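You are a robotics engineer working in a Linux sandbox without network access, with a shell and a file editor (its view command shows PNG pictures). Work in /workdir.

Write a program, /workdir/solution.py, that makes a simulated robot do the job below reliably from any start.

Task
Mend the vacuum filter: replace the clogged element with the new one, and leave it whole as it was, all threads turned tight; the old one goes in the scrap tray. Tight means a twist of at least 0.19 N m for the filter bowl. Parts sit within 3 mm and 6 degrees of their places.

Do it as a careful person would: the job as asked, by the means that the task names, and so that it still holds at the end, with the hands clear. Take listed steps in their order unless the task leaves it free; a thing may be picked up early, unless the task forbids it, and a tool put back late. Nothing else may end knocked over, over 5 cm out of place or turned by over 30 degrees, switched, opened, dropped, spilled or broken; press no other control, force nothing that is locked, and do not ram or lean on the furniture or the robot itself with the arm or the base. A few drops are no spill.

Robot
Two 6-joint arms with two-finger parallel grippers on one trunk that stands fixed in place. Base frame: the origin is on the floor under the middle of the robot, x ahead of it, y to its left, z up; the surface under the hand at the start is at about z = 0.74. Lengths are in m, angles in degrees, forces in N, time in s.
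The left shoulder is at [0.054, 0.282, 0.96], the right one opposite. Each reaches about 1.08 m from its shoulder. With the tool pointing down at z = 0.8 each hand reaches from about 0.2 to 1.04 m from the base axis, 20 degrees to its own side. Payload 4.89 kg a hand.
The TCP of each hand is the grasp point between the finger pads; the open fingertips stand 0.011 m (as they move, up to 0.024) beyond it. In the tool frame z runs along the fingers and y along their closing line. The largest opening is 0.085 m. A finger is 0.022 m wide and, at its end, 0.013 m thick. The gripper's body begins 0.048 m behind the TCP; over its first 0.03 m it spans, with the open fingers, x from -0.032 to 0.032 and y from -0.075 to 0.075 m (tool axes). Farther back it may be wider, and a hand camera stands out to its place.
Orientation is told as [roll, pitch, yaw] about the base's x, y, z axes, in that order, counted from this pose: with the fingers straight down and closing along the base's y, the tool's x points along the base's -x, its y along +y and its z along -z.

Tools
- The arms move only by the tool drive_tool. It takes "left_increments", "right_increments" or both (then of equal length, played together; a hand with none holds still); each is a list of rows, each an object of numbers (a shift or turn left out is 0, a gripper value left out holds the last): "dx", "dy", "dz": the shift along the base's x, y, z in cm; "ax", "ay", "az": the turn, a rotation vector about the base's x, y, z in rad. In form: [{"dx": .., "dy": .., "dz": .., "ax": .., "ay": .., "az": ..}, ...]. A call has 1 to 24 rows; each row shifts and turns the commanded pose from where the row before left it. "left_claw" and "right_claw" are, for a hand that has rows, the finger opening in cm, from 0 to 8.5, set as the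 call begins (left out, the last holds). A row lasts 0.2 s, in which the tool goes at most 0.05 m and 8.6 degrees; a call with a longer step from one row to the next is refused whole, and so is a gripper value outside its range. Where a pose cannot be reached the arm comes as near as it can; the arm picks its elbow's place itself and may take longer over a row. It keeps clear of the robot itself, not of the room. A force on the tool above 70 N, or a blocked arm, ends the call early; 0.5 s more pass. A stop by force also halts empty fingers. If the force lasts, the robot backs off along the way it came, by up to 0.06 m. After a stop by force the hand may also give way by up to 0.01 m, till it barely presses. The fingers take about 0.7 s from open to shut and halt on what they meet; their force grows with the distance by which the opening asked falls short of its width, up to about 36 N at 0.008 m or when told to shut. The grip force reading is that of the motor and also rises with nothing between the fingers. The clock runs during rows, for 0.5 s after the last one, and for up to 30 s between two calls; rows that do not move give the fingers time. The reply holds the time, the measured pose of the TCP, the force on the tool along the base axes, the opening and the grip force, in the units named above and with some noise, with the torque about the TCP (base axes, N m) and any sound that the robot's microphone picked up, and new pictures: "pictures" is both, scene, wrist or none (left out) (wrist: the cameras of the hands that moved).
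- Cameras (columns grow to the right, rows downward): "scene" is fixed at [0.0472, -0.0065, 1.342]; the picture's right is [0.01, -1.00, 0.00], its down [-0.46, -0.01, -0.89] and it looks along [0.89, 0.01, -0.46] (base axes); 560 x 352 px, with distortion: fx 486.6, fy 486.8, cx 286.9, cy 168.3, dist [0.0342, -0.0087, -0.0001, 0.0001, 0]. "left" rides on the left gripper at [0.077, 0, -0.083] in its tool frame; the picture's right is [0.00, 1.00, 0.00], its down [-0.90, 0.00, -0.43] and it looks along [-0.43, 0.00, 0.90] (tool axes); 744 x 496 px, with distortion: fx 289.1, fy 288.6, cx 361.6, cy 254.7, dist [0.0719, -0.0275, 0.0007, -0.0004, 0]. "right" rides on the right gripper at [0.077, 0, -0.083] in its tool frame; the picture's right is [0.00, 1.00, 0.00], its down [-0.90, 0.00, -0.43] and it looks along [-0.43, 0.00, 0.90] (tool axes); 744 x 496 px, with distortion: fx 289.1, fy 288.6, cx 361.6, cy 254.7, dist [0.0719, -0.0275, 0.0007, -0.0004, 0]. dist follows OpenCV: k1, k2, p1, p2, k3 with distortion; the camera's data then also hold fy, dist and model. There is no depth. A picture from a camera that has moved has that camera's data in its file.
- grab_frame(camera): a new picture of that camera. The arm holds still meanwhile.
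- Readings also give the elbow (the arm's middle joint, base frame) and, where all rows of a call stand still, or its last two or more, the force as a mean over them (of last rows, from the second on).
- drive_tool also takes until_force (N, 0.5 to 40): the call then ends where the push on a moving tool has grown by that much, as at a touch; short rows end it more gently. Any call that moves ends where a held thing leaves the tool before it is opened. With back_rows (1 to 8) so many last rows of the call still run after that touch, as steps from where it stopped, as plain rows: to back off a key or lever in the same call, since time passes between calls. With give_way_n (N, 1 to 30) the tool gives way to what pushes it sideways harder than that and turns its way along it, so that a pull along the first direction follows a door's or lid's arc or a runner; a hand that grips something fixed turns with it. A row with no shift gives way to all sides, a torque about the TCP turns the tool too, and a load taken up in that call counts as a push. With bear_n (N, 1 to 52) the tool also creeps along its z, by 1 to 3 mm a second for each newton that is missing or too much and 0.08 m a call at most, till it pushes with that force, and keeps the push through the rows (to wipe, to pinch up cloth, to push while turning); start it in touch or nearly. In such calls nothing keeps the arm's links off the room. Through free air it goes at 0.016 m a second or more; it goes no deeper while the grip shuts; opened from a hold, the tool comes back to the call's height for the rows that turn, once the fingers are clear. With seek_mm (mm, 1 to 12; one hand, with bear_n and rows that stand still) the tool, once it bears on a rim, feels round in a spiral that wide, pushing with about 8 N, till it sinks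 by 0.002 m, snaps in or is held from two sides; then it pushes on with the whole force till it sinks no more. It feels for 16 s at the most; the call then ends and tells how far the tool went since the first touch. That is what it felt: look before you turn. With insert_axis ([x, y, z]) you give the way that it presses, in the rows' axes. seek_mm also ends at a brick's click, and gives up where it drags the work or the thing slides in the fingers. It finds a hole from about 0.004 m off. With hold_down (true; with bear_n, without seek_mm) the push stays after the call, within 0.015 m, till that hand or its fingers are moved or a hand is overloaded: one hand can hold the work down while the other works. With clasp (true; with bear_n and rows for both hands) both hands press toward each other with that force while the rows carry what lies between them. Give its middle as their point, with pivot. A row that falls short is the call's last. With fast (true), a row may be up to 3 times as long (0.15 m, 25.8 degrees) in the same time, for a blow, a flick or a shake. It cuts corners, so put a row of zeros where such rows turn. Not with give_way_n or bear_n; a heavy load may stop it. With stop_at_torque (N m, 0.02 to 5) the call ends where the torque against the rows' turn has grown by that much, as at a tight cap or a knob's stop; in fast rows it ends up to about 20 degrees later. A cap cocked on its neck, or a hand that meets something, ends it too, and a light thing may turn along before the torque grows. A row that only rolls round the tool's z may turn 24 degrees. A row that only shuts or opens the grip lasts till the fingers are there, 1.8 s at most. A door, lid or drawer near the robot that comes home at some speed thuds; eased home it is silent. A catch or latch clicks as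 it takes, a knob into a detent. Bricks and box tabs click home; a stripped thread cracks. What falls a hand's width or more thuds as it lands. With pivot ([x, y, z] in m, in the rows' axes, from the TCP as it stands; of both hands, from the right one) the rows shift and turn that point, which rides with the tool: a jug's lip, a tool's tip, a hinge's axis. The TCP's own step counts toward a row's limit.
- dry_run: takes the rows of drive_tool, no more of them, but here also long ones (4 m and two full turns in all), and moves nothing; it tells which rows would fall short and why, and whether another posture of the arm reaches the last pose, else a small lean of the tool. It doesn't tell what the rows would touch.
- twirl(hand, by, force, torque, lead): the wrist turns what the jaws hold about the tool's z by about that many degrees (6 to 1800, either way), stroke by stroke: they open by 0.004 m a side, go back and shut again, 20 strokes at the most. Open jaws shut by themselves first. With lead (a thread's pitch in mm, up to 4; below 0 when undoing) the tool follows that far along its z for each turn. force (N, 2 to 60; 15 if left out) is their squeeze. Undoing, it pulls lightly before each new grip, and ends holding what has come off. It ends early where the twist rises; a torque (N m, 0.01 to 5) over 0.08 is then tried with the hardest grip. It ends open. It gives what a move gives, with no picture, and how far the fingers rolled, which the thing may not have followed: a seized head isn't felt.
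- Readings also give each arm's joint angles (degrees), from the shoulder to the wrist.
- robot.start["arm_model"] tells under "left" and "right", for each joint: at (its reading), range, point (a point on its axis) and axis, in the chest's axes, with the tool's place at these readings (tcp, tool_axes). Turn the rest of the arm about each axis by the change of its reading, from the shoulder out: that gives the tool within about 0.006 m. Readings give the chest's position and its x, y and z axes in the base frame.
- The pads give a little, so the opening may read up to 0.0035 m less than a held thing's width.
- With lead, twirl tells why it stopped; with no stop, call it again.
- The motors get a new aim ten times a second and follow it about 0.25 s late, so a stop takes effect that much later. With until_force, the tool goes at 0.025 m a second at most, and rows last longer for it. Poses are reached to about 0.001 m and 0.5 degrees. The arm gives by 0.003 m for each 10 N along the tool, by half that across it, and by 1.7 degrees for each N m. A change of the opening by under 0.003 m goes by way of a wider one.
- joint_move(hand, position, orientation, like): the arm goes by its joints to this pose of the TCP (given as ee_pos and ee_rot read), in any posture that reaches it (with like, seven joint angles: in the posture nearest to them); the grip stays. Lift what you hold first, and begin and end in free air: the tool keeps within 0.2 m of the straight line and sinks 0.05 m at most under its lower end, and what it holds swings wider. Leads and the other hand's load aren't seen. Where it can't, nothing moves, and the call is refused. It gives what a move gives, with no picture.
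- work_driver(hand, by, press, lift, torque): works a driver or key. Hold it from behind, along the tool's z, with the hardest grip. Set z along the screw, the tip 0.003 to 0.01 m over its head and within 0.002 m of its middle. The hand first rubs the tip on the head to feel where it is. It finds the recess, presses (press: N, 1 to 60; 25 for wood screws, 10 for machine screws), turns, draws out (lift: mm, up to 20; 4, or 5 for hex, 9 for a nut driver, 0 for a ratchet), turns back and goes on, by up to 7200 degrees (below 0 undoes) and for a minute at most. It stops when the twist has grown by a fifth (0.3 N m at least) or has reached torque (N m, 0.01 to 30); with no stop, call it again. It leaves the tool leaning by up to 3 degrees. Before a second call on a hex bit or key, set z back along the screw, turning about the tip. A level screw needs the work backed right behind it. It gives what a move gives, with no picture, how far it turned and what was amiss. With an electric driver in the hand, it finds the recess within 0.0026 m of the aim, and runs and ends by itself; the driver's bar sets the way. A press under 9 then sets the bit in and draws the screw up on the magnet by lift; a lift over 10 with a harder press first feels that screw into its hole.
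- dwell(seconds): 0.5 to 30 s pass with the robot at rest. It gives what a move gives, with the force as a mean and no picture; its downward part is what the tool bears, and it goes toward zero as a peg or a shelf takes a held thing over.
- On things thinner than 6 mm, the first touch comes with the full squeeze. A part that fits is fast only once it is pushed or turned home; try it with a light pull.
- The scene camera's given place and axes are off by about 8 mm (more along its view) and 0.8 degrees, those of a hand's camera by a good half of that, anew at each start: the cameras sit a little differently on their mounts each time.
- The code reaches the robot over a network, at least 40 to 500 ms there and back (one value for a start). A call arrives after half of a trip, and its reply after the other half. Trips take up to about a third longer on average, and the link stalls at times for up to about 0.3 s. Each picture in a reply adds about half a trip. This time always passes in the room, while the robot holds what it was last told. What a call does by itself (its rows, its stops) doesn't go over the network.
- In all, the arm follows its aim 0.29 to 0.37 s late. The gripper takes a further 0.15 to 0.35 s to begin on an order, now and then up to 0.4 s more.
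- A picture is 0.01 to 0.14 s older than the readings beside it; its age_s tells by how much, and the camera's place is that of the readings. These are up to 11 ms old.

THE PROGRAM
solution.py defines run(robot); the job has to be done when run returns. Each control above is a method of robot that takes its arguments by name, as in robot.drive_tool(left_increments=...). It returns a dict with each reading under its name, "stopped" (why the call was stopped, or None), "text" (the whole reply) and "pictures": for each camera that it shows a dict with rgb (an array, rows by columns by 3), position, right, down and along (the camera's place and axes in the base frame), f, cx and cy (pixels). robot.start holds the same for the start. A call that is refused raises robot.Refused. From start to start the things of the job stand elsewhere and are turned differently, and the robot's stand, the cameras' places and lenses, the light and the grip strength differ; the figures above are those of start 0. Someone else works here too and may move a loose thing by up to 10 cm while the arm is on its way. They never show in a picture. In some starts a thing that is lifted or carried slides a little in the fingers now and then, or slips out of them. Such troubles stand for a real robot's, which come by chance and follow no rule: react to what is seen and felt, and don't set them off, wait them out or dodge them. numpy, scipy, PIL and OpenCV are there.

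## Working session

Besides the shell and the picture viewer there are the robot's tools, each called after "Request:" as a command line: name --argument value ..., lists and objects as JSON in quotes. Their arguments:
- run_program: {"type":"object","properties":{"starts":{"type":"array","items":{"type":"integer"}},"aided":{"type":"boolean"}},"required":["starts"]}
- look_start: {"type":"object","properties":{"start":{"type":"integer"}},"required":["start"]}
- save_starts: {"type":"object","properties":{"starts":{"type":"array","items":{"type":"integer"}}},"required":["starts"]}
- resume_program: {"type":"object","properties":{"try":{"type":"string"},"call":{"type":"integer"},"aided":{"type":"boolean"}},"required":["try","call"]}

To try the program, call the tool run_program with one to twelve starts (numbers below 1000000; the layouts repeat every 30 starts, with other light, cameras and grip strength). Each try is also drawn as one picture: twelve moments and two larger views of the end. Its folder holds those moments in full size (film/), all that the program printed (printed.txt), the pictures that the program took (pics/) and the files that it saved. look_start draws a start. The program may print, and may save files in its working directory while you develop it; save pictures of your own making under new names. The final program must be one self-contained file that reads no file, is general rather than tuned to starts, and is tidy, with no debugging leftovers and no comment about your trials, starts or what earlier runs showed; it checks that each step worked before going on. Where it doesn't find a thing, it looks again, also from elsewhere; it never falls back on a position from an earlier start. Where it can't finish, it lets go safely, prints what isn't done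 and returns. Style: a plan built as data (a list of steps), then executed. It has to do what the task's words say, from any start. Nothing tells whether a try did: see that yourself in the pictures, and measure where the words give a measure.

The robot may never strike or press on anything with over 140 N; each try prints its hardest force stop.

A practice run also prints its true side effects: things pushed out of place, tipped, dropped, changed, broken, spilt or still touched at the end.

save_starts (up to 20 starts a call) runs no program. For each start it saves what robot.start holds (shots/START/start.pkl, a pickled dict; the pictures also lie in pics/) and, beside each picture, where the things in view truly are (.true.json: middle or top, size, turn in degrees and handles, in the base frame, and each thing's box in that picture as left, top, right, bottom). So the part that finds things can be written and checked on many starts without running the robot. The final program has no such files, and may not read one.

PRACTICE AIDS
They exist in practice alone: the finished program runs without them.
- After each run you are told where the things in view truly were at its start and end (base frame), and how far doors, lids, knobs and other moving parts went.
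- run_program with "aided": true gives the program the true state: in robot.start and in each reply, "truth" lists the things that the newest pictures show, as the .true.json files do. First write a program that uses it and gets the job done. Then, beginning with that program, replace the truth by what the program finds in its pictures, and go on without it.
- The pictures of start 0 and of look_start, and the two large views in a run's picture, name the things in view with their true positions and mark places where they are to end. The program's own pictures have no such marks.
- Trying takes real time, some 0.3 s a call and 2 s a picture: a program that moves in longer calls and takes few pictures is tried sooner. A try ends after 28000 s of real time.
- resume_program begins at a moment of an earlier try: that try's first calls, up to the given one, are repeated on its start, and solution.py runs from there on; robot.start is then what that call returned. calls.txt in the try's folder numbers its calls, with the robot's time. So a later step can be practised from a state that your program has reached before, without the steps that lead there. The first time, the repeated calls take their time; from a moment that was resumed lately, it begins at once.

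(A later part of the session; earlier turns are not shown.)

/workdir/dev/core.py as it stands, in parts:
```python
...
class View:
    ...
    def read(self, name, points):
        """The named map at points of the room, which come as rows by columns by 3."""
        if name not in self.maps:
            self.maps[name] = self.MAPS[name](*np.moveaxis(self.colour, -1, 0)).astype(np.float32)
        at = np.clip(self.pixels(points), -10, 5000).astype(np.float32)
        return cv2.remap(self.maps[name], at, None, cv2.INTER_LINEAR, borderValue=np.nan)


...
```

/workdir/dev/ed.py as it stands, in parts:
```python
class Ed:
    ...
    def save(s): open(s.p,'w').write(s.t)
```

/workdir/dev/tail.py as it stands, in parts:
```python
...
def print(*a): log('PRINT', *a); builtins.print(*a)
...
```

```bash
cd /workdir; sed -n 780,1130p solution.py
```

```text
            if abs(stances[-1][3] - hand.aim[3]) < abs(stances[0][3] - hand.aim[3]):
                stances.reverse()
            options.append((abs(swing) / 90 + abs(pitch) / 15, stances, Hand.WIDE))
        for stance in self.choose(options)[0]:
            self.travel(stance, Hand.WIDE)
            views.append(hand.look())
        return views

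    def calibrate(self, far_views):
        views = far_views + self.look_at(self.scene.seat, 0.115, (-85, -30, 30, 85))
        self.hand.filter_site = self.scene.filter = fit_mount(self.hand, views, self.scene.filter)

    def find_filter(self, views):
        for x, y in LOOKOUTS:
            self.travel(self.hand.stance([x, y, HIGH], 0))
            views.append(self.hand.look())
            site, fit = find_site(FILTER_MARKS, views, [0.65, 0, 0], 0.5)
            if fit > 0.2:
                return np.r_[site[:2], bearing(site) + wrap(2 * (site[2] - bearing(site))) / 2]
        raise Trouble("the filter was not found")

    def find_tray_and_leaflet(self, views):
        site = self.scene.filter
        for across in (-0.1, 0.1, -0.3, 0.3):
            stance = self.hand.stance(to_world(site, [[0, across, HIGH - BENCH]])[0], site[2])
            while self.hand.spare_reach(stance) < 0.01 and apart(stance, LOOKOUTS[0]) > 0.03:
                stance[:2] += 0.02 * unit(LOOKOUTS[0] - stance[:2])
            self.travel(stance)
            views.append(self.hand.look())
            if across > 0:
                tray, tray_fit = find_site(TRAY_MARKS, views, site, 0.45)
                leaflet, leaflet_fit = find_site(LEAFLET_MARKS, views, site, 0.45)
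                if tray_fit > 0.5 and leaflet_fit > 0.2:
                    return tray, leaflet
        raise Trouble("the tray or the leaflet was not found")

    def survey(self):
        """Find the filter, the tray and the leaflet from above, and calibrate the camera."""
        scene, views = self.scene, []
        scene.leaflet = None
        self.withdraw(OUT_OF_THE_WAY)
        self.hand = self.hands[0]
        scene.filter = self.find_filter(views)
        scene.tray, scene.leaflet = self.find_tray_and_leaflet(views)
        scene.poses = {BOWL: resting(BOWL, scene.seat)}
        scene.note(views)
        self.calibrate(views)
        scene.poses = {part: resting(part, scene.seat) for part in (BOWL, OLD)}
        scene.note(views)
        self.last_place = dict.fromkeys((BOWL, OLD, NEW), scene.seat)
        for pose in self.leads_in(NEW, views)[:1]:
            scene.poses[NEW] = pose
        self.surveyed = True

    def leads_in(self, part, views):
        """Poses in wide views that may be the part's, the likeliest first."""
        spots = self.scene.vacant(part, self.scene.suspects(views))
        found = likely_poses(part, views, flat_poses(part, spots), 12) if len(spots) else []
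        return [pose for pose, fit in found if fit > 0.3]

    def leads(self, part):
        """Where to look closely for a part: where it was, then wherever wider and wider looks suggest."""
        scene, tried = self.scene, []
        if part in scene.poses:
            yield scene.poses[part]
            del scene.poses[part]
        for middle in [np.r_[self.last_place[part][:2], BENCH], *to_world(scene.filter, SWEEP)]:
            self.take_hand_for(middle)
            try:
                views = self.look_at(middle, 0.3, (-45, 45))
            except OutOfReach:
                continue
            scene.note(views)
            for lead in [*self.leads_in(part, views)[:6], resting(part, scene.seat)]:
                if all(apart(lead, other) > 0.015 for other in tried):
                    tried.append(lead)
                    yield lead

    def inspect(self, part, lead, bound_for):
        """The part's pose from a close look round a lead, or None if it is not there."""
        scene = self.scene
        spots = scene.vacant(part, scene.ground(lead[:3] + block((-0.02, 0.02), (-0.02, 0.02), (0, 0), spacing=0.005)))
        if not len(spots):
            return None
        self.take_hand_for(lead, bound_for)
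        views = self.look_at(lead[:3], 0.07 + part.height / 2, (-45, 45))
        scene.note(views)
        pose, fit = measure(part, views, spots)
        return pose if fit > part.least_fit and (part is BOWL or has_colour(part, pose, views)) else None

    def locate(self, part, bound_for):
        """Measure a part's pose afresh, with the hand that can take it to where it is bound."""
        for lead in self.leads(part):
            with suppress(OutOfReach):
                pose = self.inspect(part, lead, bound_for)
                if pose is not None and apart(pose, lead) > 0.015:
                    pose = self.inspect(part, pose, bound_for)
                if pose is not None:
                    self.scene.poses[part], self.last_place[part] = pose, pose[:3]
                    return pose
        raise NotFound(f"{part.name} was not found")

    # ---- checking

    def is_surveyed(self):
        return self.surveyed

    def on_filter(self, pose):
        return apart(pose, self.scene.filter) < 0.008 and tilt(pose) < 12

    def is_at(self, part, place):
        """Look whether a part is at its place."""
        scene = self.scene
        pose = self.locate(part, scene.tray if place == TRAY else scene.filter)
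        lift = pose[2] - resting(part, scene.ground(pose[:3]), pose[3:])[2]
        in_tray = covers(scene.tray, TRAY_HALF, pose, -part.radius)
        if place == TRAY:
            return in_tray and lift < 0.01
        if place == ASIDE:
            return apart(pose, scene.filter) > 0.085 and tilt(pose) < 6 and lift < 0.004 and not in_tray
        return self.on_filter(pose) and lift < 0.005 + (THREAD_LENGTH + 0.004 if part is BOWL else 0.0)

    def is_tight(self):
        return self.twist >= TIGHT and self.is_at(BOWL, SEAT)

    def is_clear(self):
        return all(hand.position[2] > HIGH - 0.02 and hand.gap > 0.08 for hand in self.hands)

    # ---- picking and putting

    def grasps(self, part, pose, righting):
        """Options for gripping a part; with righting, those that let it be pitched upright come first."""
        if abs(pose[5]) > 0.998:
            yaws = [(self.scene.filter[2] + swing, abs(swing) / 120) for swing in range(-90, 91, 15)]
        else:
            turns = [(0, 0), (180, 0)] + [(90, 4), (-90, 4)] * bool(abs(pose[5]) < 0.2)
            yaws = [(bearing(pose[3:]) + turn + skew, cost + abs(skew) / 8)
                    for (turn, cost), skew in product(turns, (0, -8, 8))]
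        options = []
        for (yaw, cost), pitch in product(yaws, (0, -12, 12, -24, 24)):
            load = gripped(part, pose, np.r_[pose[:3], yaw, pitch, 0])
            upward = resting_pitch(load)[1]
            point = pose[:3] + upward * (part.grip_height - part.height / 2) * pose[3:]
            along = tool_axes(yaw, pitch)[:, 2]
            lowest = point[2] + fingertip(load.width) * along[2] - 0.011 * math.hypot(*along[:2])
            point += along / along[2] * max(0.0, self.scene.ground(pose[:3])[2] + 0.003 - lowest)
            stance = self.hand.stance(point, yaw, pitch)
            cost += abs(pitch) / 10 + 8 * righting * (1 - (upward if part is BOWL else abs(upward)))
            cost += 7 * sum(apart(pose, where) < 0.02 and abs(wrap(2 * (yaw - way))) < 50 for where, way in self.misses)
            options += [(cost + tightness, [raised(stance, 0.08), stance], min(load.width + slack, Hand.WIDE))
                        for slack, tightness in ((0.022, 0), (0.011, 1))]
        return options

    def pick(self, part, righting):
        """Grip a part where a last look from above finds it, and ease it up."""
        hand, pose = self.hand, self.scene.poses[part]
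        (_, stance), opening = self.choose(self.grasps(part, pose, righting), part)
        self.travel(stance, opening)
        now, fit = climb(likeness(part, [hand.look()], 0.0013, 32), pose, [0.002, 0.002, 0, 0, 0, 0])
        self.misses.append((pose, stance[3]))
        if fit < 0.2 or apart(now, pose) > 0.005:
            raise Trouble(f"{part.name} is no longer seen where it was")
        shift = (now - pose) / 3
        pose, stance = pose + shift, stance + shift
        if hand.ease_to(stance, 5):
            raise Trouble(f"a finger met something on the way down to {part.name}")
        load = gripped(part, pose, np.r_[(hand.position + stance[:3]) / 2, stance[3:]])
        hand.shut_on(part, load.width)
        if hand.drive(raised(stance, 0.015), until_force=10):
            raise Trouble(f"{part.name} does not come free")
        self.misses.pop()
        self.take_up(load)

    def take_up(self, load):
        scene, self.hand.load = self.scene, load
        pose = scene.poses.pop(load.part)
        if apart(pose, scene.filter) > 0.05:
            scene.bare |= over_part(load.part, pose, scene.cells, 0.012)

    def spots_at(self, place, part):
        if place == ASIDE:
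            return self.scene.free_spots(part)
        if place == TRAY:
            offsets = lattice([-0.02, 0, 0.02], [-0.025, 0, 0.025], [TRAY_FLOOR])
            return zip(20 * apart(offsets, [0, 0]), to_world(self.scene.tray, offsets))
        return [(0.0, self.scene.seat + THREAD_LENGTH * UP * (part is BOWL))]

    def put(self, place):
        """Carry the load to a place, lower it till it touches and let go.

        One that cannot be stood up from this grip is laid so that the next grip can do it.
        """
        hand, scene, (part, width, middle, axis) = self.hand, self.scene, self.hand.load
        pitch, upward = resting_pitch(hand.load)
        if place == TRAY:
            pitch = hand.aim[4]
        self.rise()
        if place != SEAT:
            scene.note([hand.look()])
        options = []
        for (cost, spot), swing in product(self.spots_at(place, part), range(-150, 151, 30)):
            yaw = scene.filter[2] + swing
            axes = tool_axes(yaw, pitch)
            stance = hand.stance(resting(part, spot, axes @ axis)[:3] - axes @ middle, yaw, pitch)
            cost += abs(swing) / 200 + abs(stance[3] - hand.aim[3]) / 300
            stances = [raised(stance, 0.06), stance]
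            if place == ASIDE and not upward:
                stances.append(hand.stance(spot + 0.035 * UP, bearing(-axes @ axis), PITCHES[0]))
            options.append((cost, stances, width + Hand.RELEASE))
        stance = self.choose(options)[0][1]
        self.travel(stance)
        if not hand.ease_to(raised(stance, -0.02), 4):
            raise Trouble(f"{part.name} met nothing where it should have touched down")
        if place == SEAT:
            hand.drive(*[hand.aim] * 8, insert_axis=[0, 0, -1], bear_n=8)
            if hand.position[2] > stance[2] + 0.004:
                hand.drive(*[hand.aim] * 8, insert_axis=[0, 0, -1], bear_n=10, seek_mm=5)
        axes = tool_axes(*stance[3:])
        scene.poses[part] = np.r_[stance[:3] + axes @ middle, axes @ axis]
        hand.let_go()
        self.rise()

    def bring(self, part, place):
        """Take a part toward its place; one that has toppled is stood up on the bench before it is seated."""
        pose = self.scene.poses[part]
        if part is BOWL and self.on_filter(pose):
            self.unscrew()
        else:
            self.pick(part, righting=place != TRAY)
        try:
            self.put(ASIDE if place == SEAT and tilt(pose) > 6 else place)
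        finally:
            self.last_place[part] = self.hand.position

    # ---- turning the bowl

    def grip_bowl(self, swing, again):
        """Grip the bowl on its neck, from above or again after a stroke, with the hand swung from the front."""
        hand = self.hand
        stance = hand.stance(self.scene.seat + (BOWL.grip_height + THREAD_LENGTH) * UP, self.scene.filter[2] + swing)
        if again:
            hand.let_go()
            hand.drive(stance)
        else:
            self.travel(stance, Hand.WIDE)
            if hand.ease_to(stance, 5):
                raise Trouble("a finger met something on the way down to the bowl")
        hand.shut_on(BOWL, 2 * BOWL.radius)
        return stance

    def unscrew(self):
        """Undo the bowl by half turns till a light pull lifts it; ends holding it."""
        self.twist = 0.0
        for stroke in range(12):
            stance = self.grip_bowl(-90, again=stroke > 0) + [0, 0, THREAD_PITCH / 2, 180, 0, 0]
            self.hand.drive(stance)
            if not self.hand.drive(raised(stance, 0.012), until_force=6):
                self.thread = max(self.thread, 180.0 * stroke)
                return self.take_up(gripped(BOWL, resting(BOWL, stance[:3] - BOWL.grip_height * UP), stance))
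        raise Trouble("the bowl does not come off")

    def twist_home(self):
        """Turn the gripped bowl on in small steps till it resists enough; gives the twist then felt."""
        twists = [0.0, 0.0]
        while len(twists) < 25 and np.mean(twists[-3:]) < TIGHT and twists[-1] < 1.5 * TIGHT:
            self.hand.drive(self.hand.aim - [0, 0, 0, 1.2, 0, 0])
            twists.append(self.hand.reading("moment")[2])
        return max(np.mean(twists[-3:]), twists[-1] if twists[-1] >= 1.5 * TIGHT else 0.0)

    def screw_on(self):
        """Run the bowl down by half turns under a light push, then twist it tight."""
        hand, turned, twist = self.hand, 0.0, 0.0
        if not self.on_filter(self.scene.poses[BOWL]):
            raise Trouble("the bowl is not on its neck")
        for stroke in range(12):
            stance = self.grip_bowl(90, again=stroke > 0)
            if hand.drive(stance - [0, 0, 0, 180, 0, 0], bear_n=5, stop_at_torque=0.15):
                twist = self.twist_home()
            turned += stance[3] - hand.aim[3]
            if twist >= TIGHT:
                break
        else:
            raise Trouble("the bowl turns without getting tight")
        if turned < self.thread - 200:
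            raise Trouble("the bowl jammed before it was home")
        hand.let_go()
        self.rise()
        self.twist, self.scene.poses[BOWL] = twist, resting(BOWL, self.scene.seat)

    def make_safe(self):
        """After trouble: stand what is held on the bench, open the fingers and go up."""
        if self.hand.load:
            try:
                return self.put(ASIDE)
            except Trouble:
                if self.hand.load:
                    self.hand.drive(np.r_[self.hand.aim[:2], BENCH, self.hand.aim[3:]], until_force=4)
        self.hand.let_go()
        self.rise()


# ---------------------------------------------------------------- the plan

# A step's action is repeated till its check passes. Trouble may undo earlier steps, so the plan
# then goes back by the step's setback and checks them again.
Step = namedtuple("Step", "goal check action details setback")
PLAN = [
    Step("find the filter, the tray and the leaflet", Job.is_surveyed, Job.survey, (), 0),
    Step("unscrew the bowl and stand it aside", Job.is_at, Job.bring, (BOWL, ASIDE), 0),
    Step("put the clogged element in the scrap tray", Job.is_at, Job.bring, (OLD, TRAY), 1),
    Step("seat the new element", Job.is_at, Job.bring, (NEW, SEAT), 2),
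    Step("put the bowl back on its neck", Job.is_at, Job.bring, (BOWL, SEAT), 3),
    Step("screw the bowl tight", Job.is_tight, Job.screw_on, (), 4),
    Step("see that the clogged element is still in the tray", Job.is_at, Job.bring, (OLD, TRAY), 0),
    Step("take the hands away", Job.is_clear, Job.withdraw, (), 0),
]
MOST_ACTIONS, MOST_TROUBLES = 36, 12


def quietly(action, troubles):
    try:
        action()
    except troubles as trouble:
        print(f"Trouble while getting clear: {trouble}.")


def run(robot):
    job, troubles = Job(robot), (Trouble, robot.Refused)
    number = actions = mishaps = 0
    while number < len(PLAN) and actions < MOST_ACTIONS:
        step = PLAN[number]
        try:
            if step.check(job, *step.details):
                number += 1
            else:
                actions += 1
                step.action(job, *step.details)
        except troubles as trouble:
            print(f"Trouble while trying to {step.goal}: {trouble}.")
            quietly(job.make_safe, troubles)
            mishaps += MOST_TROUBLES // 3 if isinstance(trouble, NotFound) else 1
            if mishaps >= MOST_TROUBLES:
                break
            number -= step.setback
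    if number < len(PLAN):
        quietly(job.withdraw, troubles)
        print("Not done: " + "; ".join(step.goal for step in PLAN[number:]) + ".")
    else:
        print(f"Done: the new element is in, the old one in the tray, the bowl tight at {job.twist:.2f} N m.")
```

```bash
cd /workdir; python3 - <<'EOF'
import ast,re,collections
src=open('solution.py').read()
t=ast.parse(src)
defs=set()
for n in ast.walk(t):
    if isinstance(n,(ast.FunctionDef,ast.ClassDef)): defs.add(n.name)
    elif isinstance(n,ast.Name) and isinstance(n.ctx,ast.Store): defs.add(n.id)
    elif isinstance(n,ast.Attribute) and isinstance(n.ctx,ast.Store): defs.add(n.attr)
    elif isinstance(n,ast.alias): defs.add((n.asname or n.name))
words=collections.Counter(re.findall(r'\w+',src))
print([d for d in defs if words[d]<2])
print(re.findall(r'.*(?:truth|open\(|pickle|start \d|trial \d|TODO|debug).*',src))
EOF
md5sum solution.py dev/core.py
```

```text
['run']
[]
bbf3a9fce381ea72e5c931a7c384d97e  solution.py
bbf3a9fce381ea72e5c931a7c384d97e  dev/core.py
```

Request:
run_program --starts '[20,21,22,23,24,25,26,27,28,29]'

```text
start 20: the program ran to its end; ended at 533 s after 276 calls; force stops 0; side effects: none; picture: runs/026_start20/film.png
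truly, at the start (base frame, m): new element middle [0.351, -0.194, 0.766], turned 23.0 degrees; filter bowl middle [0.385, 0.0, 0.817], turned -90.0 degrees; clogged element middle [0.385, 0.0, 0.808], turned -90.0 degrees; scrap top [0.365, 0.235, 0.744], turned -90.0 degrees; white sensor block middle [0.615, -0.32, 0.749], turned 12.0 degrees; filter leaflet middle [0.631, 0.107, 0.873], turned -93.0 degrees; wet pulp pot middle [0.415, -0.34, 0.756], turned -103.0 degrees; paint brush middle [0.805, -0.42, 0.748], turned -110.0 degrees; scrap tray middle [0.365, 0.235, 0.757], turned -90.0 degrees
truly, at the end (base frame, m): new element middle [0.385, 0.0, 0.808], turned 22.0 degrees; filter bowl middle [0.385, 0.0, 0.817], turned -161.0 degrees; clogged element middle [0.369, 0.237, 0.77], turned -84.0 degrees; scrap top [0.365, 0.235, 0.744], turned -90.0 degrees; wet pulp pot middle [0.415, -0.34, 0.756], turned -103.0 degrees; scrap tray middle [0.365, 0.235, 0.757], turned -90.0 degrees; white sensor block middle [0.615, -0.32, 0.749], turned 12.0 degrees; filter leaflet middle [0.631, 0.107, 0.873], turned -93.0 degrees
Trouble while trying to unscrew the bowl and stand it aside: the bowl slipped out of the fingers.
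Trouble while trying to put the bowl back on its neck: the bowl is no longer seen where it was.
Done: the new element is in, the old one in the tray, the bowl tight at 0.32 N m.

start 21: the program ran to its end; ended at 582 s after 305 calls; force stops 0; side effects: none; picture: runs/026_start21/film.png
truly, at the start (base frame, m): new element middle [0.692, -0.047, 0.766], turned 50.0 degrees; filter bowl middle [0.767, -0.131, 0.817], turned -135.0 degrees; clogged element middle [0.767, -0.131, 0.808], turned -135.0 degrees; scrap top [0.919, 0.049, 0.744], turned -135.0 degrees; wet pulp pot middle [0.548, -0.393, 0.756], turned -148.0 degrees; white sensor block middle [0.703, -0.52, 0.749], turned -33.0 degrees
truly, at the end (base frame, m): new element middle [0.767, -0.131, 0.808], turned 51.0 degrees; filter bowl middle [0.767, -0.131, 0.817], turned 134.0 degrees; clogged element middle [0.889, 0.048, 0.77], turned -120.0 degrees; scrap top [0.92, 0.049, 0.744], turned -135.0 degrees; wet pulp pot middle [0.548, -0.393, 0.756], turned -148.0 degrees
Trouble while trying to unscrew the bowl and stand it aside: the bowl slipped out of the fingers.
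Done: the new element is in, the old one in the tray, the bowl tight at 0.32 N m.

start 22: the program ran to its end; ended at 444 s after 250 calls; force stops 0; side effects: none; picture: runs/026_start22/film.png
truly, at the start (base frame, m): new element middle [0.532, -0.075, 0.766], turned -1.0 degrees; filter bowl middle [0.435, 0.0, 0.817], turned -90.0 degrees; clogged element middle [0.435, 0.0, 0.808], turned -90.0 degrees; scrap top [0.415, 0.235, 0.744], turned -90.0 degrees; filter leaflet middle [0.737, 0.051, 0.873], turned -71.0 degrees; scrap tray middle [0.415, 0.235, 0.757], turned -90.0 degrees; wet pulp pot middle [0.465, -0.34, 0.756], turned -103.0 degrees; white sensor block middle [0.665, -0.32, 0.749], turned 12.0 degrees
truly, at the end (base frame, m): new element middle [0.435, 0.0, 0.808], turned 14.0 degrees; filter bowl middle [0.435, 0.0, 0.817], turned -172.0 degrees; clogged element middle [0.416, 0.237, 0.77], turned -97.0 degrees; scrap top [0.415, 0.235, 0.744], turned -90.0 degrees; wet pulp pot middle [0.465, -0.34, 0.756], turned -103.0 degrees; scrap tray middle [0.415, 0.235, 0.757], turned -90.0 degrees; white sensor block middle [0.665, -0.32, 0.749], turned 12.0 degrees
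Done: the new element is in, the old one in the tray, the bowl tight at 0.33 N m.

start 23: the program ran to its end; ended at 581 s after 292 calls; force stops 0; side effects: none; picture: runs/026_start23/film.png
truly, at the start (base frame, m): new element middle [0.347, -0.19, 0.766], turned 32.0 degrees; filter bowl middle [0.385, 0.0, 0.817], turned -90.0 degrees; clogged element middle [0.385, 0.0, 0.808], turned -90.0 degrees; scrap top [0.365, 0.235, 0.744], turned -90.0 degrees; filter leaflet middle [0.71, 0.092, 0.873], turned -106.0 degrees; white sensor block middle [0.615, -0.32, 0.749], turned 12.0 degrees; wet pulp pot middle [0.415, -0.34, 0.756], turned -103.0 degrees; scrap tray middle [0.365, 0.235, 0.757], turned -90.0 degrees
truly, at the end (base frame, m): new element middle [0.385, 0.0, 0.808], turned 52.0 degrees; filter bowl middle [0.385, 0.0, 0.817], turned 6.0 degrees; clogged element middle [0.368, 0.236, 0.77], turned -90.0 degrees; scrap top [0.365, 0.235, 0.744], turned -90.0 degrees; wet pulp pot middle [0.415, -0.34, 0.756], turned -103.0 degrees; scrap tray middle [0.365, 0.235, 0.757], turned -90.0 degrees; white sensor block middle [0.615, -0.32, 0.749], turned 12.0 degrees
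Trouble while trying to seat the new element: the fingers closed to 0.000 m, which is not on the new element.
Done: the new element is in, the old one in the tray, the bowl tight at 0.31 N m.

start 24: the program ran to its end; ended at 532 s after 292 calls; force stops 0; side effects: none; picture: runs/026_start24/film.png
truly, at the start (base frame, m): new element middle [0.372, -0.241, 0.766], turned 103.0 degrees; filter bowl middle [0.385, 0.0, 0.817], turned -90.0 degrees; clogged element middle [0.385, 0.0, 0.808], turned -90.0 degrees; scrap top [0.365, 0.235, 0.744], turned -90.0 degrees; white sensor block middle [0.615, -0.32, 0.749], turned 12.0 degrees; filter leaflet middle [0.562, -0.049, 0.873], turned -93.0 degrees; paint brush middle [0.805, -0.42, 0.748], turned -110.0 degrees; scrap tray middle [0.365, 0.235, 0.757], turned -90.0 degrees; wet pulp pot middle [0.415, -0.34, 0.756], turned -103.0 degrees
truly, at the end (base frame, m): new element middle [0.385, 0.0, 0.808], turned 105.0 degrees; filter bowl middle [0.385, 0.0, 0.817], turned -163.0 degrees; clogged element middle [0.364, 0.234, 0.77], turned -90.0 degrees; scrap top [0.365, 0.235, 0.744], turned -90.0 degrees; wet pulp pot middle [0.415, -0.34, 0.756], turned -103.0 degrees; scrap tray middle [0.365, 0.235, 0.757], turned -90.0 degrees; white sensor block middle [0.615, -0.32, 0.749], turned 12.0 degrees; filter leaflet middle [0.562, -0.049, 0.873], turned -93.0 degrees
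Trouble while trying to put the bowl back on its neck: the bowl slipped out of the fingers.
Done: the new element is in, the old one in the tray, the bowl tight at 0.31 N m.

start 25: the program ran to its end; ended at 544 s after 284 calls; force stops 0; side effects: none; picture: runs/026_start25/film.png
truly, at the start (base frame, m): new element middle [0.4, -0.142, 0.766], turned -169.0 degrees; filter bowl middle [0.485, 0.0, 0.817], turned -90.0 degrees; clogged element middle [0.485, 0.0, 0.808], turned -90.0 degrees; scrap top [0.465, 0.235, 0.744], turned -90.0 degrees; white sensor block middle [0.715, -0.32, 0.749], turned 12.0 degrees; scrap tray middle [0.465, 0.235, 0.757], turned -90.0 degrees; wet pulp pot middle [0.515, -0.34, 0.756], turned -103.0 degrees; filter leaflet middle [0.753, 0.056, 0.873], turned -96.0 degrees; paint brush middle [0.905, -0.42, 0.748], turned -110.0 degrees
truly, at the end (base frame, m): new element middle [0.485, 0.0, 0.808], turned -168.0 degrees; filter bowl middle [0.485, 0.0, 0.817], turned -165.0 degrees; clogged element middle [0.464, 0.237, 0.77], turned -80.0 degrees; scrap top [0.465, 0.235, 0.744], turned -90.0 degrees; wet pulp pot middle [0.515, -0.34, 0.756], turned -103.0 degrees; scrap tray middle [0.465, 0.235, 0.757], turned -90.0 degrees
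Trouble while trying to put the bowl back on its neck: the bowl is no longer seen where it was.
Done: the new element is in, the old one in the tray, the bowl tight at 0.33 N m.

start 26: the program ran to its end; ended at 864 s after 459 calls; force stops 0; side effects: none; picture: runs/026_start26/film.png
truly, at the start (base frame, m): new element middle [0.524, 0.016, 0.766], turned -170.0 degrees; filter bowl middle [0.385, 0.0, 0.817], turned -90.0 degrees; clogged element middle [0.385, 0.0, 0.808], turned -90.0 degrees; scrap top [0.365, 0.235, 0.744], turned -90.0 degrees; filter leaflet middle [0.687, 0.024, 0.873], turned -88.0 degrees; white sensor block middle [0.615, -0.32, 0.749], turned 12.0 degrees; scrap tray middle [0.365, 0.235, 0.757], turned -90.0 degrees; wet pulp pot middle [0.415, -0.34, 0.756], turned -103.0 degrees
truly, at the end (base frame, m): new element middle [0.385, 0.0, 0.808], turned -169.0 degrees; filter bowl middle [0.393, -0.095, 0.77], turned -1.0 degrees; clogged element middle [0.365, 0.235, 0.77], turned -78.0 degrees; scrap top [0.365, 0.235, 0.744], turned -90.0 degrees; wet pulp pot middle [0.415, -0.34, 0.756], turned -103.0 degrees; scrap tray middle [0.365, 0.235, 0.757], turned -90.0 degrees; white sensor block middle [0.615, -0.32, 0.749], turned 12.0 degrees
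Trouble while trying to put the bowl back on its neck: the bowl slipped out of the fingers.
Trouble while trying to unscrew the bowl and stand it aside: the bowl does not come free.
Trouble while trying to unscrew the bowl and stand it aside: the bowl does not come free.
Trouble while trying to unscrew the bowl and stand it aside: the bowl does not come free.
Trouble while trying to unscrew the bowl and stand it aside: the bowl does not come free.
Trouble while trying to unscrew the bowl and stand it aside: the bowl does not come free.
Trouble while trying to unscrew the bowl and stand it aside: a finger met something on the way down to the bowl.
Trouble while trying to unscrew the bowl and stand it aside: the bowl does not come free.
Trouble while trying to unscrew the bowl and stand it aside: a finger met something on the way down to the bowl.
Trouble while trying to unscrew the bowl and stand it aside: the bowl does not come free.
Trouble while trying to unscrew the bowl and stand it aside: a finger met something on the way down to the bowl.
Trouble while trying to unscrew the bowl and stand it aside: the bowl does not come free.
Not done: unscrew the bowl and stand it aside; put the clogged element in the scrap tray; seat the new element; put the bowl back on its neck; screw the bowl tight; see that the clogged element is still in the tray; take the hands away.

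start 27: the program ran to its end; ended at 471 s after 248 calls; force stops 0; side effects: none; picture: runs/026_start27/film.png
truly, at the start (base frame, m): new element middle [0.53, -0.073, 0.766], turned 32.0 degrees; filter bowl middle [0.435, -0.1, 0.817], turned -90.0 degrees; clogged element middle [0.435, -0.1, 0.808], turned -90.0 degrees; scrap top [0.415, 0.135, 0.744], turned -90.0 degrees; white sensor block middle [0.665, -0.42, 0.749], turned 12.0 degrees; filter leaflet middle [0.698, 0.005, 0.873], turned -91.0 degrees; wet pulp pot middle [0.465, -0.44, 0.756], turned -103.0 degrees; scrap tray middle [0.415, 0.135, 0.757], turned -90.0 degrees; paint brush middle [0.855, -0.52, 0.748], turned -110.0 degrees
truly, at the end (base frame, m): new element middle [0.435, -0.1, 0.808], turned 33.0 degrees; filter bowl middle [0.435, -0.1, 0.817], turned -178.0 degrees; clogged element middle [0.414, 0.139, 0.77], turned -90.0 degrees; scrap top [0.415, 0.135, 0.744], turned -90.0 degrees; wet pulp pot middle [0.465, -0.44, 0.756], turned -103.0 degrees; scrap tray middle [0.415, 0.135, 0.757], turned -90.0 degrees; white sensor block middle [0.665, -0.42, 0.749], turned 12.0 degrees
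Done: the new element is in, the old one in the tray, the bowl tight at 0.32 N m.

start 28: the program ran to its end; ended at 455 s after 244 calls; force stops 0; side effects: none; picture: runs/026_start28/film.png
truly, at the start (base frame, m): new element middle [0.478, 0.066, 0.766], turned 76.0 degrees; filter bowl middle [0.435, -0.05, 0.817], turned -90.0 degrees; clogged element middle [0.435, -0.05, 0.808], turned -90.0 degrees; scrap top [0.415, 0.185, 0.744], turned -90.0 degrees; scrap tray middle [0.415, 0.185, 0.757], turned -90.0 degrees; filter leaflet middle [0.632, -0.008, 0.873], turned -97.0 degrees; white sensor block middle [0.665, -0.37, 0.749], turned 12.0 degrees; wet pulp pot middle [0.465, -0.39, 0.756], turned -103.0 degrees
truly, at the end (base frame, m): new element middle [0.435, -0.05, 0.808], turned 31.0 degrees; filter bowl middle [0.435, -0.05, 0.817], turned 6.0 degrees; clogged element middle [0.416, 0.189, 0.77], turned -90.0 degrees; scrap top [0.415, 0.185, 0.744], turned -90.0 degrees; wet pulp pot middle [0.465, -0.39, 0.756], turned -103.0 degrees; scrap tray middle [0.415, 0.185, 0.757], turned -90.0 degrees; white sensor block middle [0.665, -0.37, 0.749], turned 12.0 degrees
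Done: the new element is in, the old one in the tray, the bowl tight at 0.31 N m.

start 29: the program ran to its end; ended at 447 s after 248 calls; force stops 0; side effects: none; picture: runs/026_start29/film.png
truly, at the start (base frame, m): new element middle [0.337, -0.275, 0.766], turned -77.0 degrees; filter bowl middle [0.385, -0.05, 0.817], turned -90.0 degrees; clogged element middle [0.385, -0.05, 0.808], turned -90.0 degrees; scrap top [0.365, 0.185, 0.744], turned -90.0 degrees; white sensor block middle [0.615, -0.37, 0.749], turned 12.0 degrees; wet pulp pot middle [0.415, -0.39, 0.756], turned -103.0 degrees; filter leaflet middle [0.658, -0.022, 0.873], turned -107.0 degrees; scrap tray middle [0.365, 0.185, 0.757], turned -90.0 degrees; paint brush middle [0.805, -0.47, 0.748], turned -110.0 degrees
truly, at the end (base frame, m): new element middle [0.385, -0.05, 0.808], turned -76.0 degrees; filter bowl middle [0.385, -0.05, 0.817], turned 178.0 degrees; clogged element middle [0.364, 0.188, 0.77], turned -97.0 degrees; scrap top [0.365, 0.185, 0.744], turned -90.0 degrees; wet pulp pot middle [0.415, -0.39, 0.756], turned -103.0 degrees; scrap tray middle [0.365, 0.185, 0.757], turned -90.0 degrees; white sensor block middle [0.615, -0.37, 0.749], turned 12.0 degrees
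Done: the new element is in, the old one in the tray, the bowl tight at 0.32 N m.
```

View /workdir/runs/026_start26/film.png

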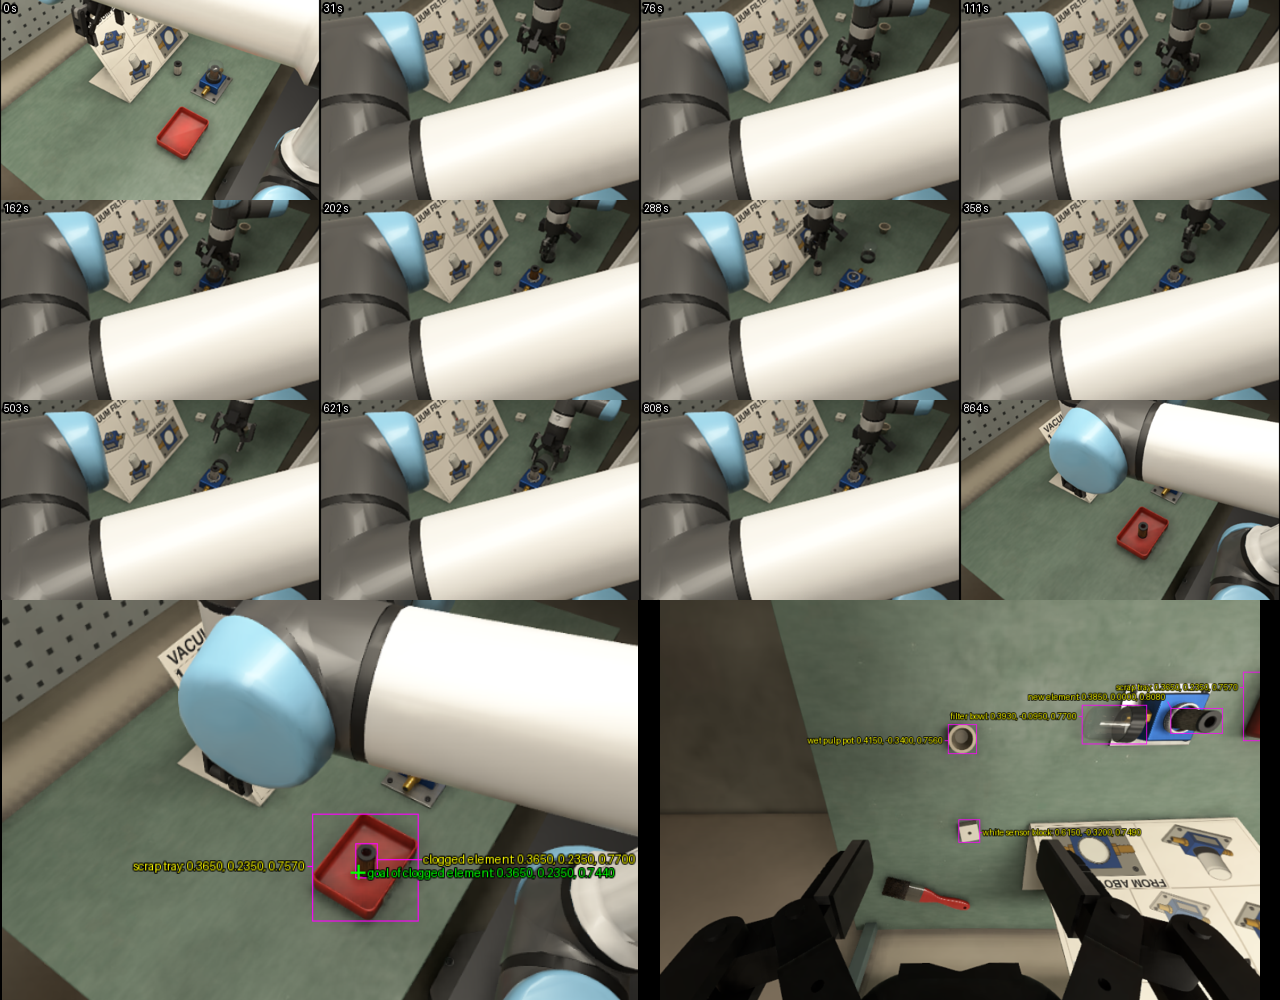

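```bash
cd /workdir/runs/026_start26; ls; ls pics | wc -l; ls pics | grep png | tail -60 | tr '\n' ' '; echo; sed -n 195,300p calls.txt | cut -c1-260
```

```text
calls.txt
film
film.png
pics
printed.txt
solution.py
128
009_right.png 012_right.png 016_right.png 018_right.png 021_right.png 023_right.png 027_right.png 030_right.png 090_right.png 104_right.png 107_right.png 110_right.png 112_right.png 116_right.png 127_right.png 140_right.png 143_right.png 146_right.png 148_right.png 152_right.png 182_right.png 184_right.png 188_right.png 190_right.png 193_right.png 216_right.png 218_right.png 221_right.png 224_right.png 227_right.png 249_right.png 252_right.png 255_right.png 277_right.png 279_right.png 283_right.png 305_right.png 307_right.png 310_right.png 332_right.png 334_right.png 338_right.png 360_right.png 362_right.png 365_right.png 383_right.png 385_right.png 388_right.png 410_right.png 412_right.png 415_right.png 433_right.png 435_right.png 438_right.png 460_right.png 462_right.png 465_right.png 483_right.png 485_right.png 488_right.png 
195 419.1 s drive_tool
196 420.7 s drive_tool
197 422.0 s drive_tool
198 423.4 s drive_tool
199 424.7 s drive_tool
200 426.1 s drive_tool
201 427.5 s drive_tool
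202 428.8 s drive_tool
203 430.1 s drive_tool
204 431.5 s drive_tool
205 432.9 s drive_tool
206 435.5 s drive_tool
207 437.1 s drive_tool
208 438.8 s drive_tool
209 440.6 s drive_tool
210 441.1 s dry_run
211 444.4 s drive_tool
212 444.9 s grab_frame
213 449.3 s drive_tool
214 449.7 s grab_frame
215 452.3 s dry_run
216 457.9 s drive_tool
217 458.4 s grab_frame
218 460.3 s drive_tool
219 461.6 s drive_tool
220 463.0 s drive_tool
221 464.3 s drive_tool
222 465.6 s drive_tool
223 466.9 s drive_tool
224 468.4 s drive_tool
225 469.9 s drive_tool
226 471.2 s drive_tool
227 472.7 s drive_tool
228 474.0 s drive_tool
229 475.4 s drive_tool
230 476.8 s drive_tool
231 478.1 s drive_tool
232 480.6 s drive_tool
233 482.3 s drive_tool
234 484.1 s drive_tool
235 485.9 s drive_tool
236 486.4 s dry_run
237 489.8 s drive_tool
238 490.2 s grab_frame
239 494.4 s drive_tool
240 494.9 s grab_frame
241 497.7 s dry_run
242 503.3 s drive_tool
243 503.7 s grab_frame
244 505.5 s drive_tool
245 506.8 s drive_tool
246 508.2 s drive_tool
247 509.6 s drive_tool
248 511.0 s drive_tool
249 512.4 s drive_tool
250 513.7 s drive_tool
251 515.2 s drive_tool
252 516.5 s drive_tool
253 517.9 s drive_tool
254 519.2 s drive_tool
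255 520.6 s drive_tool
256 522.0 s drive_tool
257 523.4 s drive_tool
258 525.7 s drive_tool
259 527.3 s drive_tool
260 529.0 s drive_tool
261 530.7 s drive_tool
262 531.2 s dry_run
263 534.5 s drive_tool
264 534.9 s grab_frame
265 539.3 s drive_tool
266 539.7 s grab_frame
267 543.1 s dry_run
268 548.8 s drive_tool
269 549.3 s grab_frame
270 551.0 s drive_tool
271 552.4 s drive_tool
272 553.7 s drive_tool
273 555.1 s drive_tool
274 556.4 s drive_tool
275 558.0 s drive_tool
276 559.5 s drive_tool
277 560.9 s drive_tool
278 562.2 s drive_tool
279 563.6 s drive_tool
280 564.9 s drive_tool
281 566.3 s drive_tool
282 567.7 s drive_tool
283 569.0 s drive_tool
284 571.9 s drive_tool
285 573.6 s drive_tool
286 575.4 s drive_tool
287 577.2 s drive_tool
288 577.7 s dry_run
289 581.1 s drive_tool
290 581.6 s grab_frame
291 586.0 s drive_tool
292 586.4 s grab_frame
293 589.5 s dry_run
294 594.9 s drive_tool
295 595.4 s grab_frame
296 597.2 s drive_tool
297 598.5 s drive_tool
298 599.9 s drive_tool
299 601.2 s drive_tool
300 602.6 s drive_tool
```

```bash
cd /workdir/runs/026_start26/pics; python3 - <<'EOF'
from PIL import Image
names=['193','216','218','221','224','227']
ims=[Image.open(f'{n}_right.png').convert('RGB') for n in names]
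W,H=ims[0].size
m=Image.new('RGB',(W*2,H*3))
for i,im in enumerate(ims): m.paste(im,((i%2)*W,(i//2)*H))
m.save('/tmp/m26.png')
EOF
cd /workdir; cat dev/build.sh; ls dev; sed -n 1,200p dev/tail.py; cat dev/drop.py dev/inj.py
```

```text
#!/bin/sh
# dev build: core + instrumentation (+ optional extra)
cd /workdir; cat dev/core.py dev/tail.py $1 > solution.py; python -m py_compile solution.py
brk.py
build.sh
cam.py
close.pkl
collect.py
core.py
core_mid.py
core_v1.py
core_v2.py
core_v3.py
drop.py
e1.py
e2.py
e3.py
e4.py
e5.py
e6.py
e7.py
e8.py
e9.py
ed.py
full.py
hc.py
hg.py
hw.py
inj.py
lib0.py
lib1.py
mkclose.py
mkset.py
mkspots.py
mont.py
mounts.pkl
o2.py
off.py
p1_vision.py
py
scene_a.png
scene_b.png
set.json
set.pkl
sheet.py
solution_ok1.py
t1.py
t2.py
t3.py
t4.py
t5.py
t6.py
tail.py
v1.py
v10.py
v11.py
v2.py
v3.py
v4.py
v5.py
v6.py
v7.py
v8.py
v9.py
w.png


# ================= dev instrumentation =================
import pickle, time, builtins, traceback
LOG = open('log.txt', 'w')
def log(*a): builtins.print(*a, file=LOG, flush=True)
def print(*a): log('PRINT', *a); builtins.print(*a)
def rd(x, n=4): return np.round(np.asarray(x, float), n).tolist()
DEV = dict(job=None, n=0, calls=0, truth={}, hook=None)
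NAMES = {BOWL: 'filter bowl', OLD: 'clogged element', NEW: 'new element'}
class Proxy:
    def __init__(s, r): s.r = r; s.Refused = r.Refused; s.start = r.start
    def drive_tool(s, **k):
        if DEV['calls'] > DEV.get('cap', 700): raise SystemError('cap')
        if DEV['hook']:
            r = DEV['hook'](s.r, k)
            if r is not None: return r
        r = s.r.drive_tool(**k); DEV['calls'] += 1; side = 'left' if 'left_increments' in k else 'right'; g = lambda n: r.get(f'{side}_{n}')
        o = {a: b for a, b in k.items() if 'incr' not in a}
        log(f"  {DEV['calls']} {side[0]} t={r['clock']} n={len(k[side+'_increments'])} {o or ''} p={g('ee_pos')} r={g('ee_rot')} F={g('ft_force')} M={g('moment')} gap={g('finger_gap')}")
        extra = [l for l in r['text'].split('\n') if not l.startswith(('clock', 'left_', 'right_', 'chest', 'right joints', 'left joints', 'stops so far'))]
        if extra: log('      TEXT', [e.replace("the force on the tool changed by as much as was asked; the commanded pose now lies on the row's line, as far along as the tool got", 'TOUCH')[:260] for e in extra])
        return r
    def dry_run(s, **k):
        r = s.r.dry_run(**k); DEV['calls'] += 1
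        if 'would fall short' in r['text']: log('      DRY', r['text'][:300].replace('\n', ' | '))
        return r
    def grab_frame(s, **k):
        r = s.r.grab_frame(**k); DEV['calls'] += 1; DEV['n'] += 1; h = DEV['job'].hand; t = r.get('truth')
        if isinstance(t, dict): t = t['things']
        for x in t or []: DEV['truth'][x['name']] = x
        p = dict(r['pictures'][k['camera']]); p['jpg'] = cv2.imencode('.png', p.pop('rgb'))[1]
        sc = DEV['job'].scene
        pickle.dump(dict(pic=p, pos=h.position, R=h.axes, gap=h.gap, truth=t, mount=h.mount, tints=list(h.tints), side=h.side, load=h.load and (h.load.part.name, h.load.middle, h.load.axis, h.load.width),
                         sites=(sc.filter, sc.tray, sc.leaflet)), open(f"v{DEV['n']:03d}.pkl", 'wb'))
        log(f"  {DEV['calls']} VIEW v{DEV['n']:03d}")
        return r
def tr(part):
    t = DEV['truth'].get(NAMES[part]); return t and (t['centre'], 'tilt', t['tilt'], 'yaw', t['yaw'])
def watch(name, show):
    f = globals()[name]
    def g(*a, **k):
        t0 = time.time(); r = f(*a, **k); log(f'   * {name} {time.time()-t0:.1f}s', show(a, r)); return r
    globals()[name] = g
watch('find_site', lambda a, r: ({id(FILTER_MARKS): 'filter', id(TRAY_MARKS): 'tray', id(LEAFLET_MARKS): 'leaflet'}[id(a[0])], rd(r[0], 3), round(r[1], 2)))
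watch('fit_mount', lambda a, r: (rd(r), rd(a[0].mount * 1000, 1), tr(OLD)))
watch('measure', lambda a, r: (a[0].name, rd(r[0][:3]), rd(r[0][3:], 2), 'tilt', round(tilt(r[0])), 'fit', round(r[1], 2), 'TRUE', tr(a[0])))
watch('likely_poses', lambda a, r: (a[0].name, len(a[2]), [(rd(p[:3], 3), round(tilt(p)), round(q, 2)) for p, q in r[:6 if a[3] > 4 else 1]]))
def method(name, show=None):
    f = getattr(Job, name)
    def g(s, *a, **k):
        if not show: log('>>', name, *[getattr(x, 'name', x) for x in a if not isinstance(x, list)]); return f(s, *a, **k)
        t0 = time.time(); r = f(s, *a, **k); log(f'   * {name} {time.time()-t0:.1f}s', show(s, a, r)); return r
    setattr(Job, name, g)
for n in ('pick', 'put', 'unscrew', 'make_safe', 'calibrate', 'screw_on'): method(n)
method('choose', lambda s, a, r: (len(a[0]), rd(r[0][-1][:5], 3), round(r[1], 3), 'awk', round(s.awkwardness(r[0][-1], r[1], a[1] if len(a) > 1 else None), 2)))
method('take_up', lambda s, a, r: (rd(s.hand.load.middle), rd(s.hand.load.axis, 2)))
watch('has_colour', lambda a, r: r)
method('is_at', lambda s, a, r: (a[0].name, a[1], bool(r)))
_init = Job.__init__
def init(s, r): _init(s, r); DEV['job'] = s
Job.__init__ = init
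def _wrap(step):
    def check(job, *a): log('==== CHECK', step.goal); return getattr(Job, step.check.__name__)(job, *a)
    return step._replace(check=check, action=getattr(Job, step.action.__name__))
PLAN = [_wrap(s) for s in PLAN]
_run = run
def run(robot):
    t0 = time.process_time()
    try: _run(Proxy(robot))
    except SystemError: log('CAP')
    except Exception: log(traceback.format_exc()); raise
    log('cpu', time.process_time() - t0)

# ---- dev: emulate a slip at a random point of a carry
import json
def inject(choose_part):
    """choose_part(name, nth carry) -> bool"""
    rng = np.random.default_rng(); seen = {}
    def hook(r, k):
        job = DEV['job']; h = job.hand; key = f'{h.side}_increments'
        if not h.load or 'until_force' in k or len(k[key]) < 8 or f'{h.side}_claw' in k: return None
        part = h.load.part; seen[part] = seen.get(part, 0) + 1
        if not choose_part(part, seen[part]): return None
        rows = k[key]; moving = [i for i, w in enumerate(rows) if abs(w['dx']) + abs(w['dy']) > 0.3]
        if len(moving) < 3: return None
        cut = int(rng.choice(moving)); cut = max(1, cut)
        r.drive_tool(**{key: rows[:cut]})
        r.drive_tool(**{key: (rows[cut:] + [{}] * 3)[:3], f'{h.side}_claw': 100 * (2 * part.radius + 0.004)})
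        out = r.drive_tool(**{key: [{}], f'{h.side}_claw': 0})
        out['stopped'] = 'stopped in row 1: the held thing left the tool; the commanded pose is now the measured one'
        log('INJECTED SLIP', part.name, 'row', cut, 'of', len(rows), out[f'{h.side}_ee_pos'])
        return out
    DEV['hook'] = hook

_target = [(BOWL, 1), (OLD, 1), (NEW, 1), (BOWL, 2)][np.random.default_rng().integers(4)]
inject(lambda part, nth: (part, nth) == _target)
```

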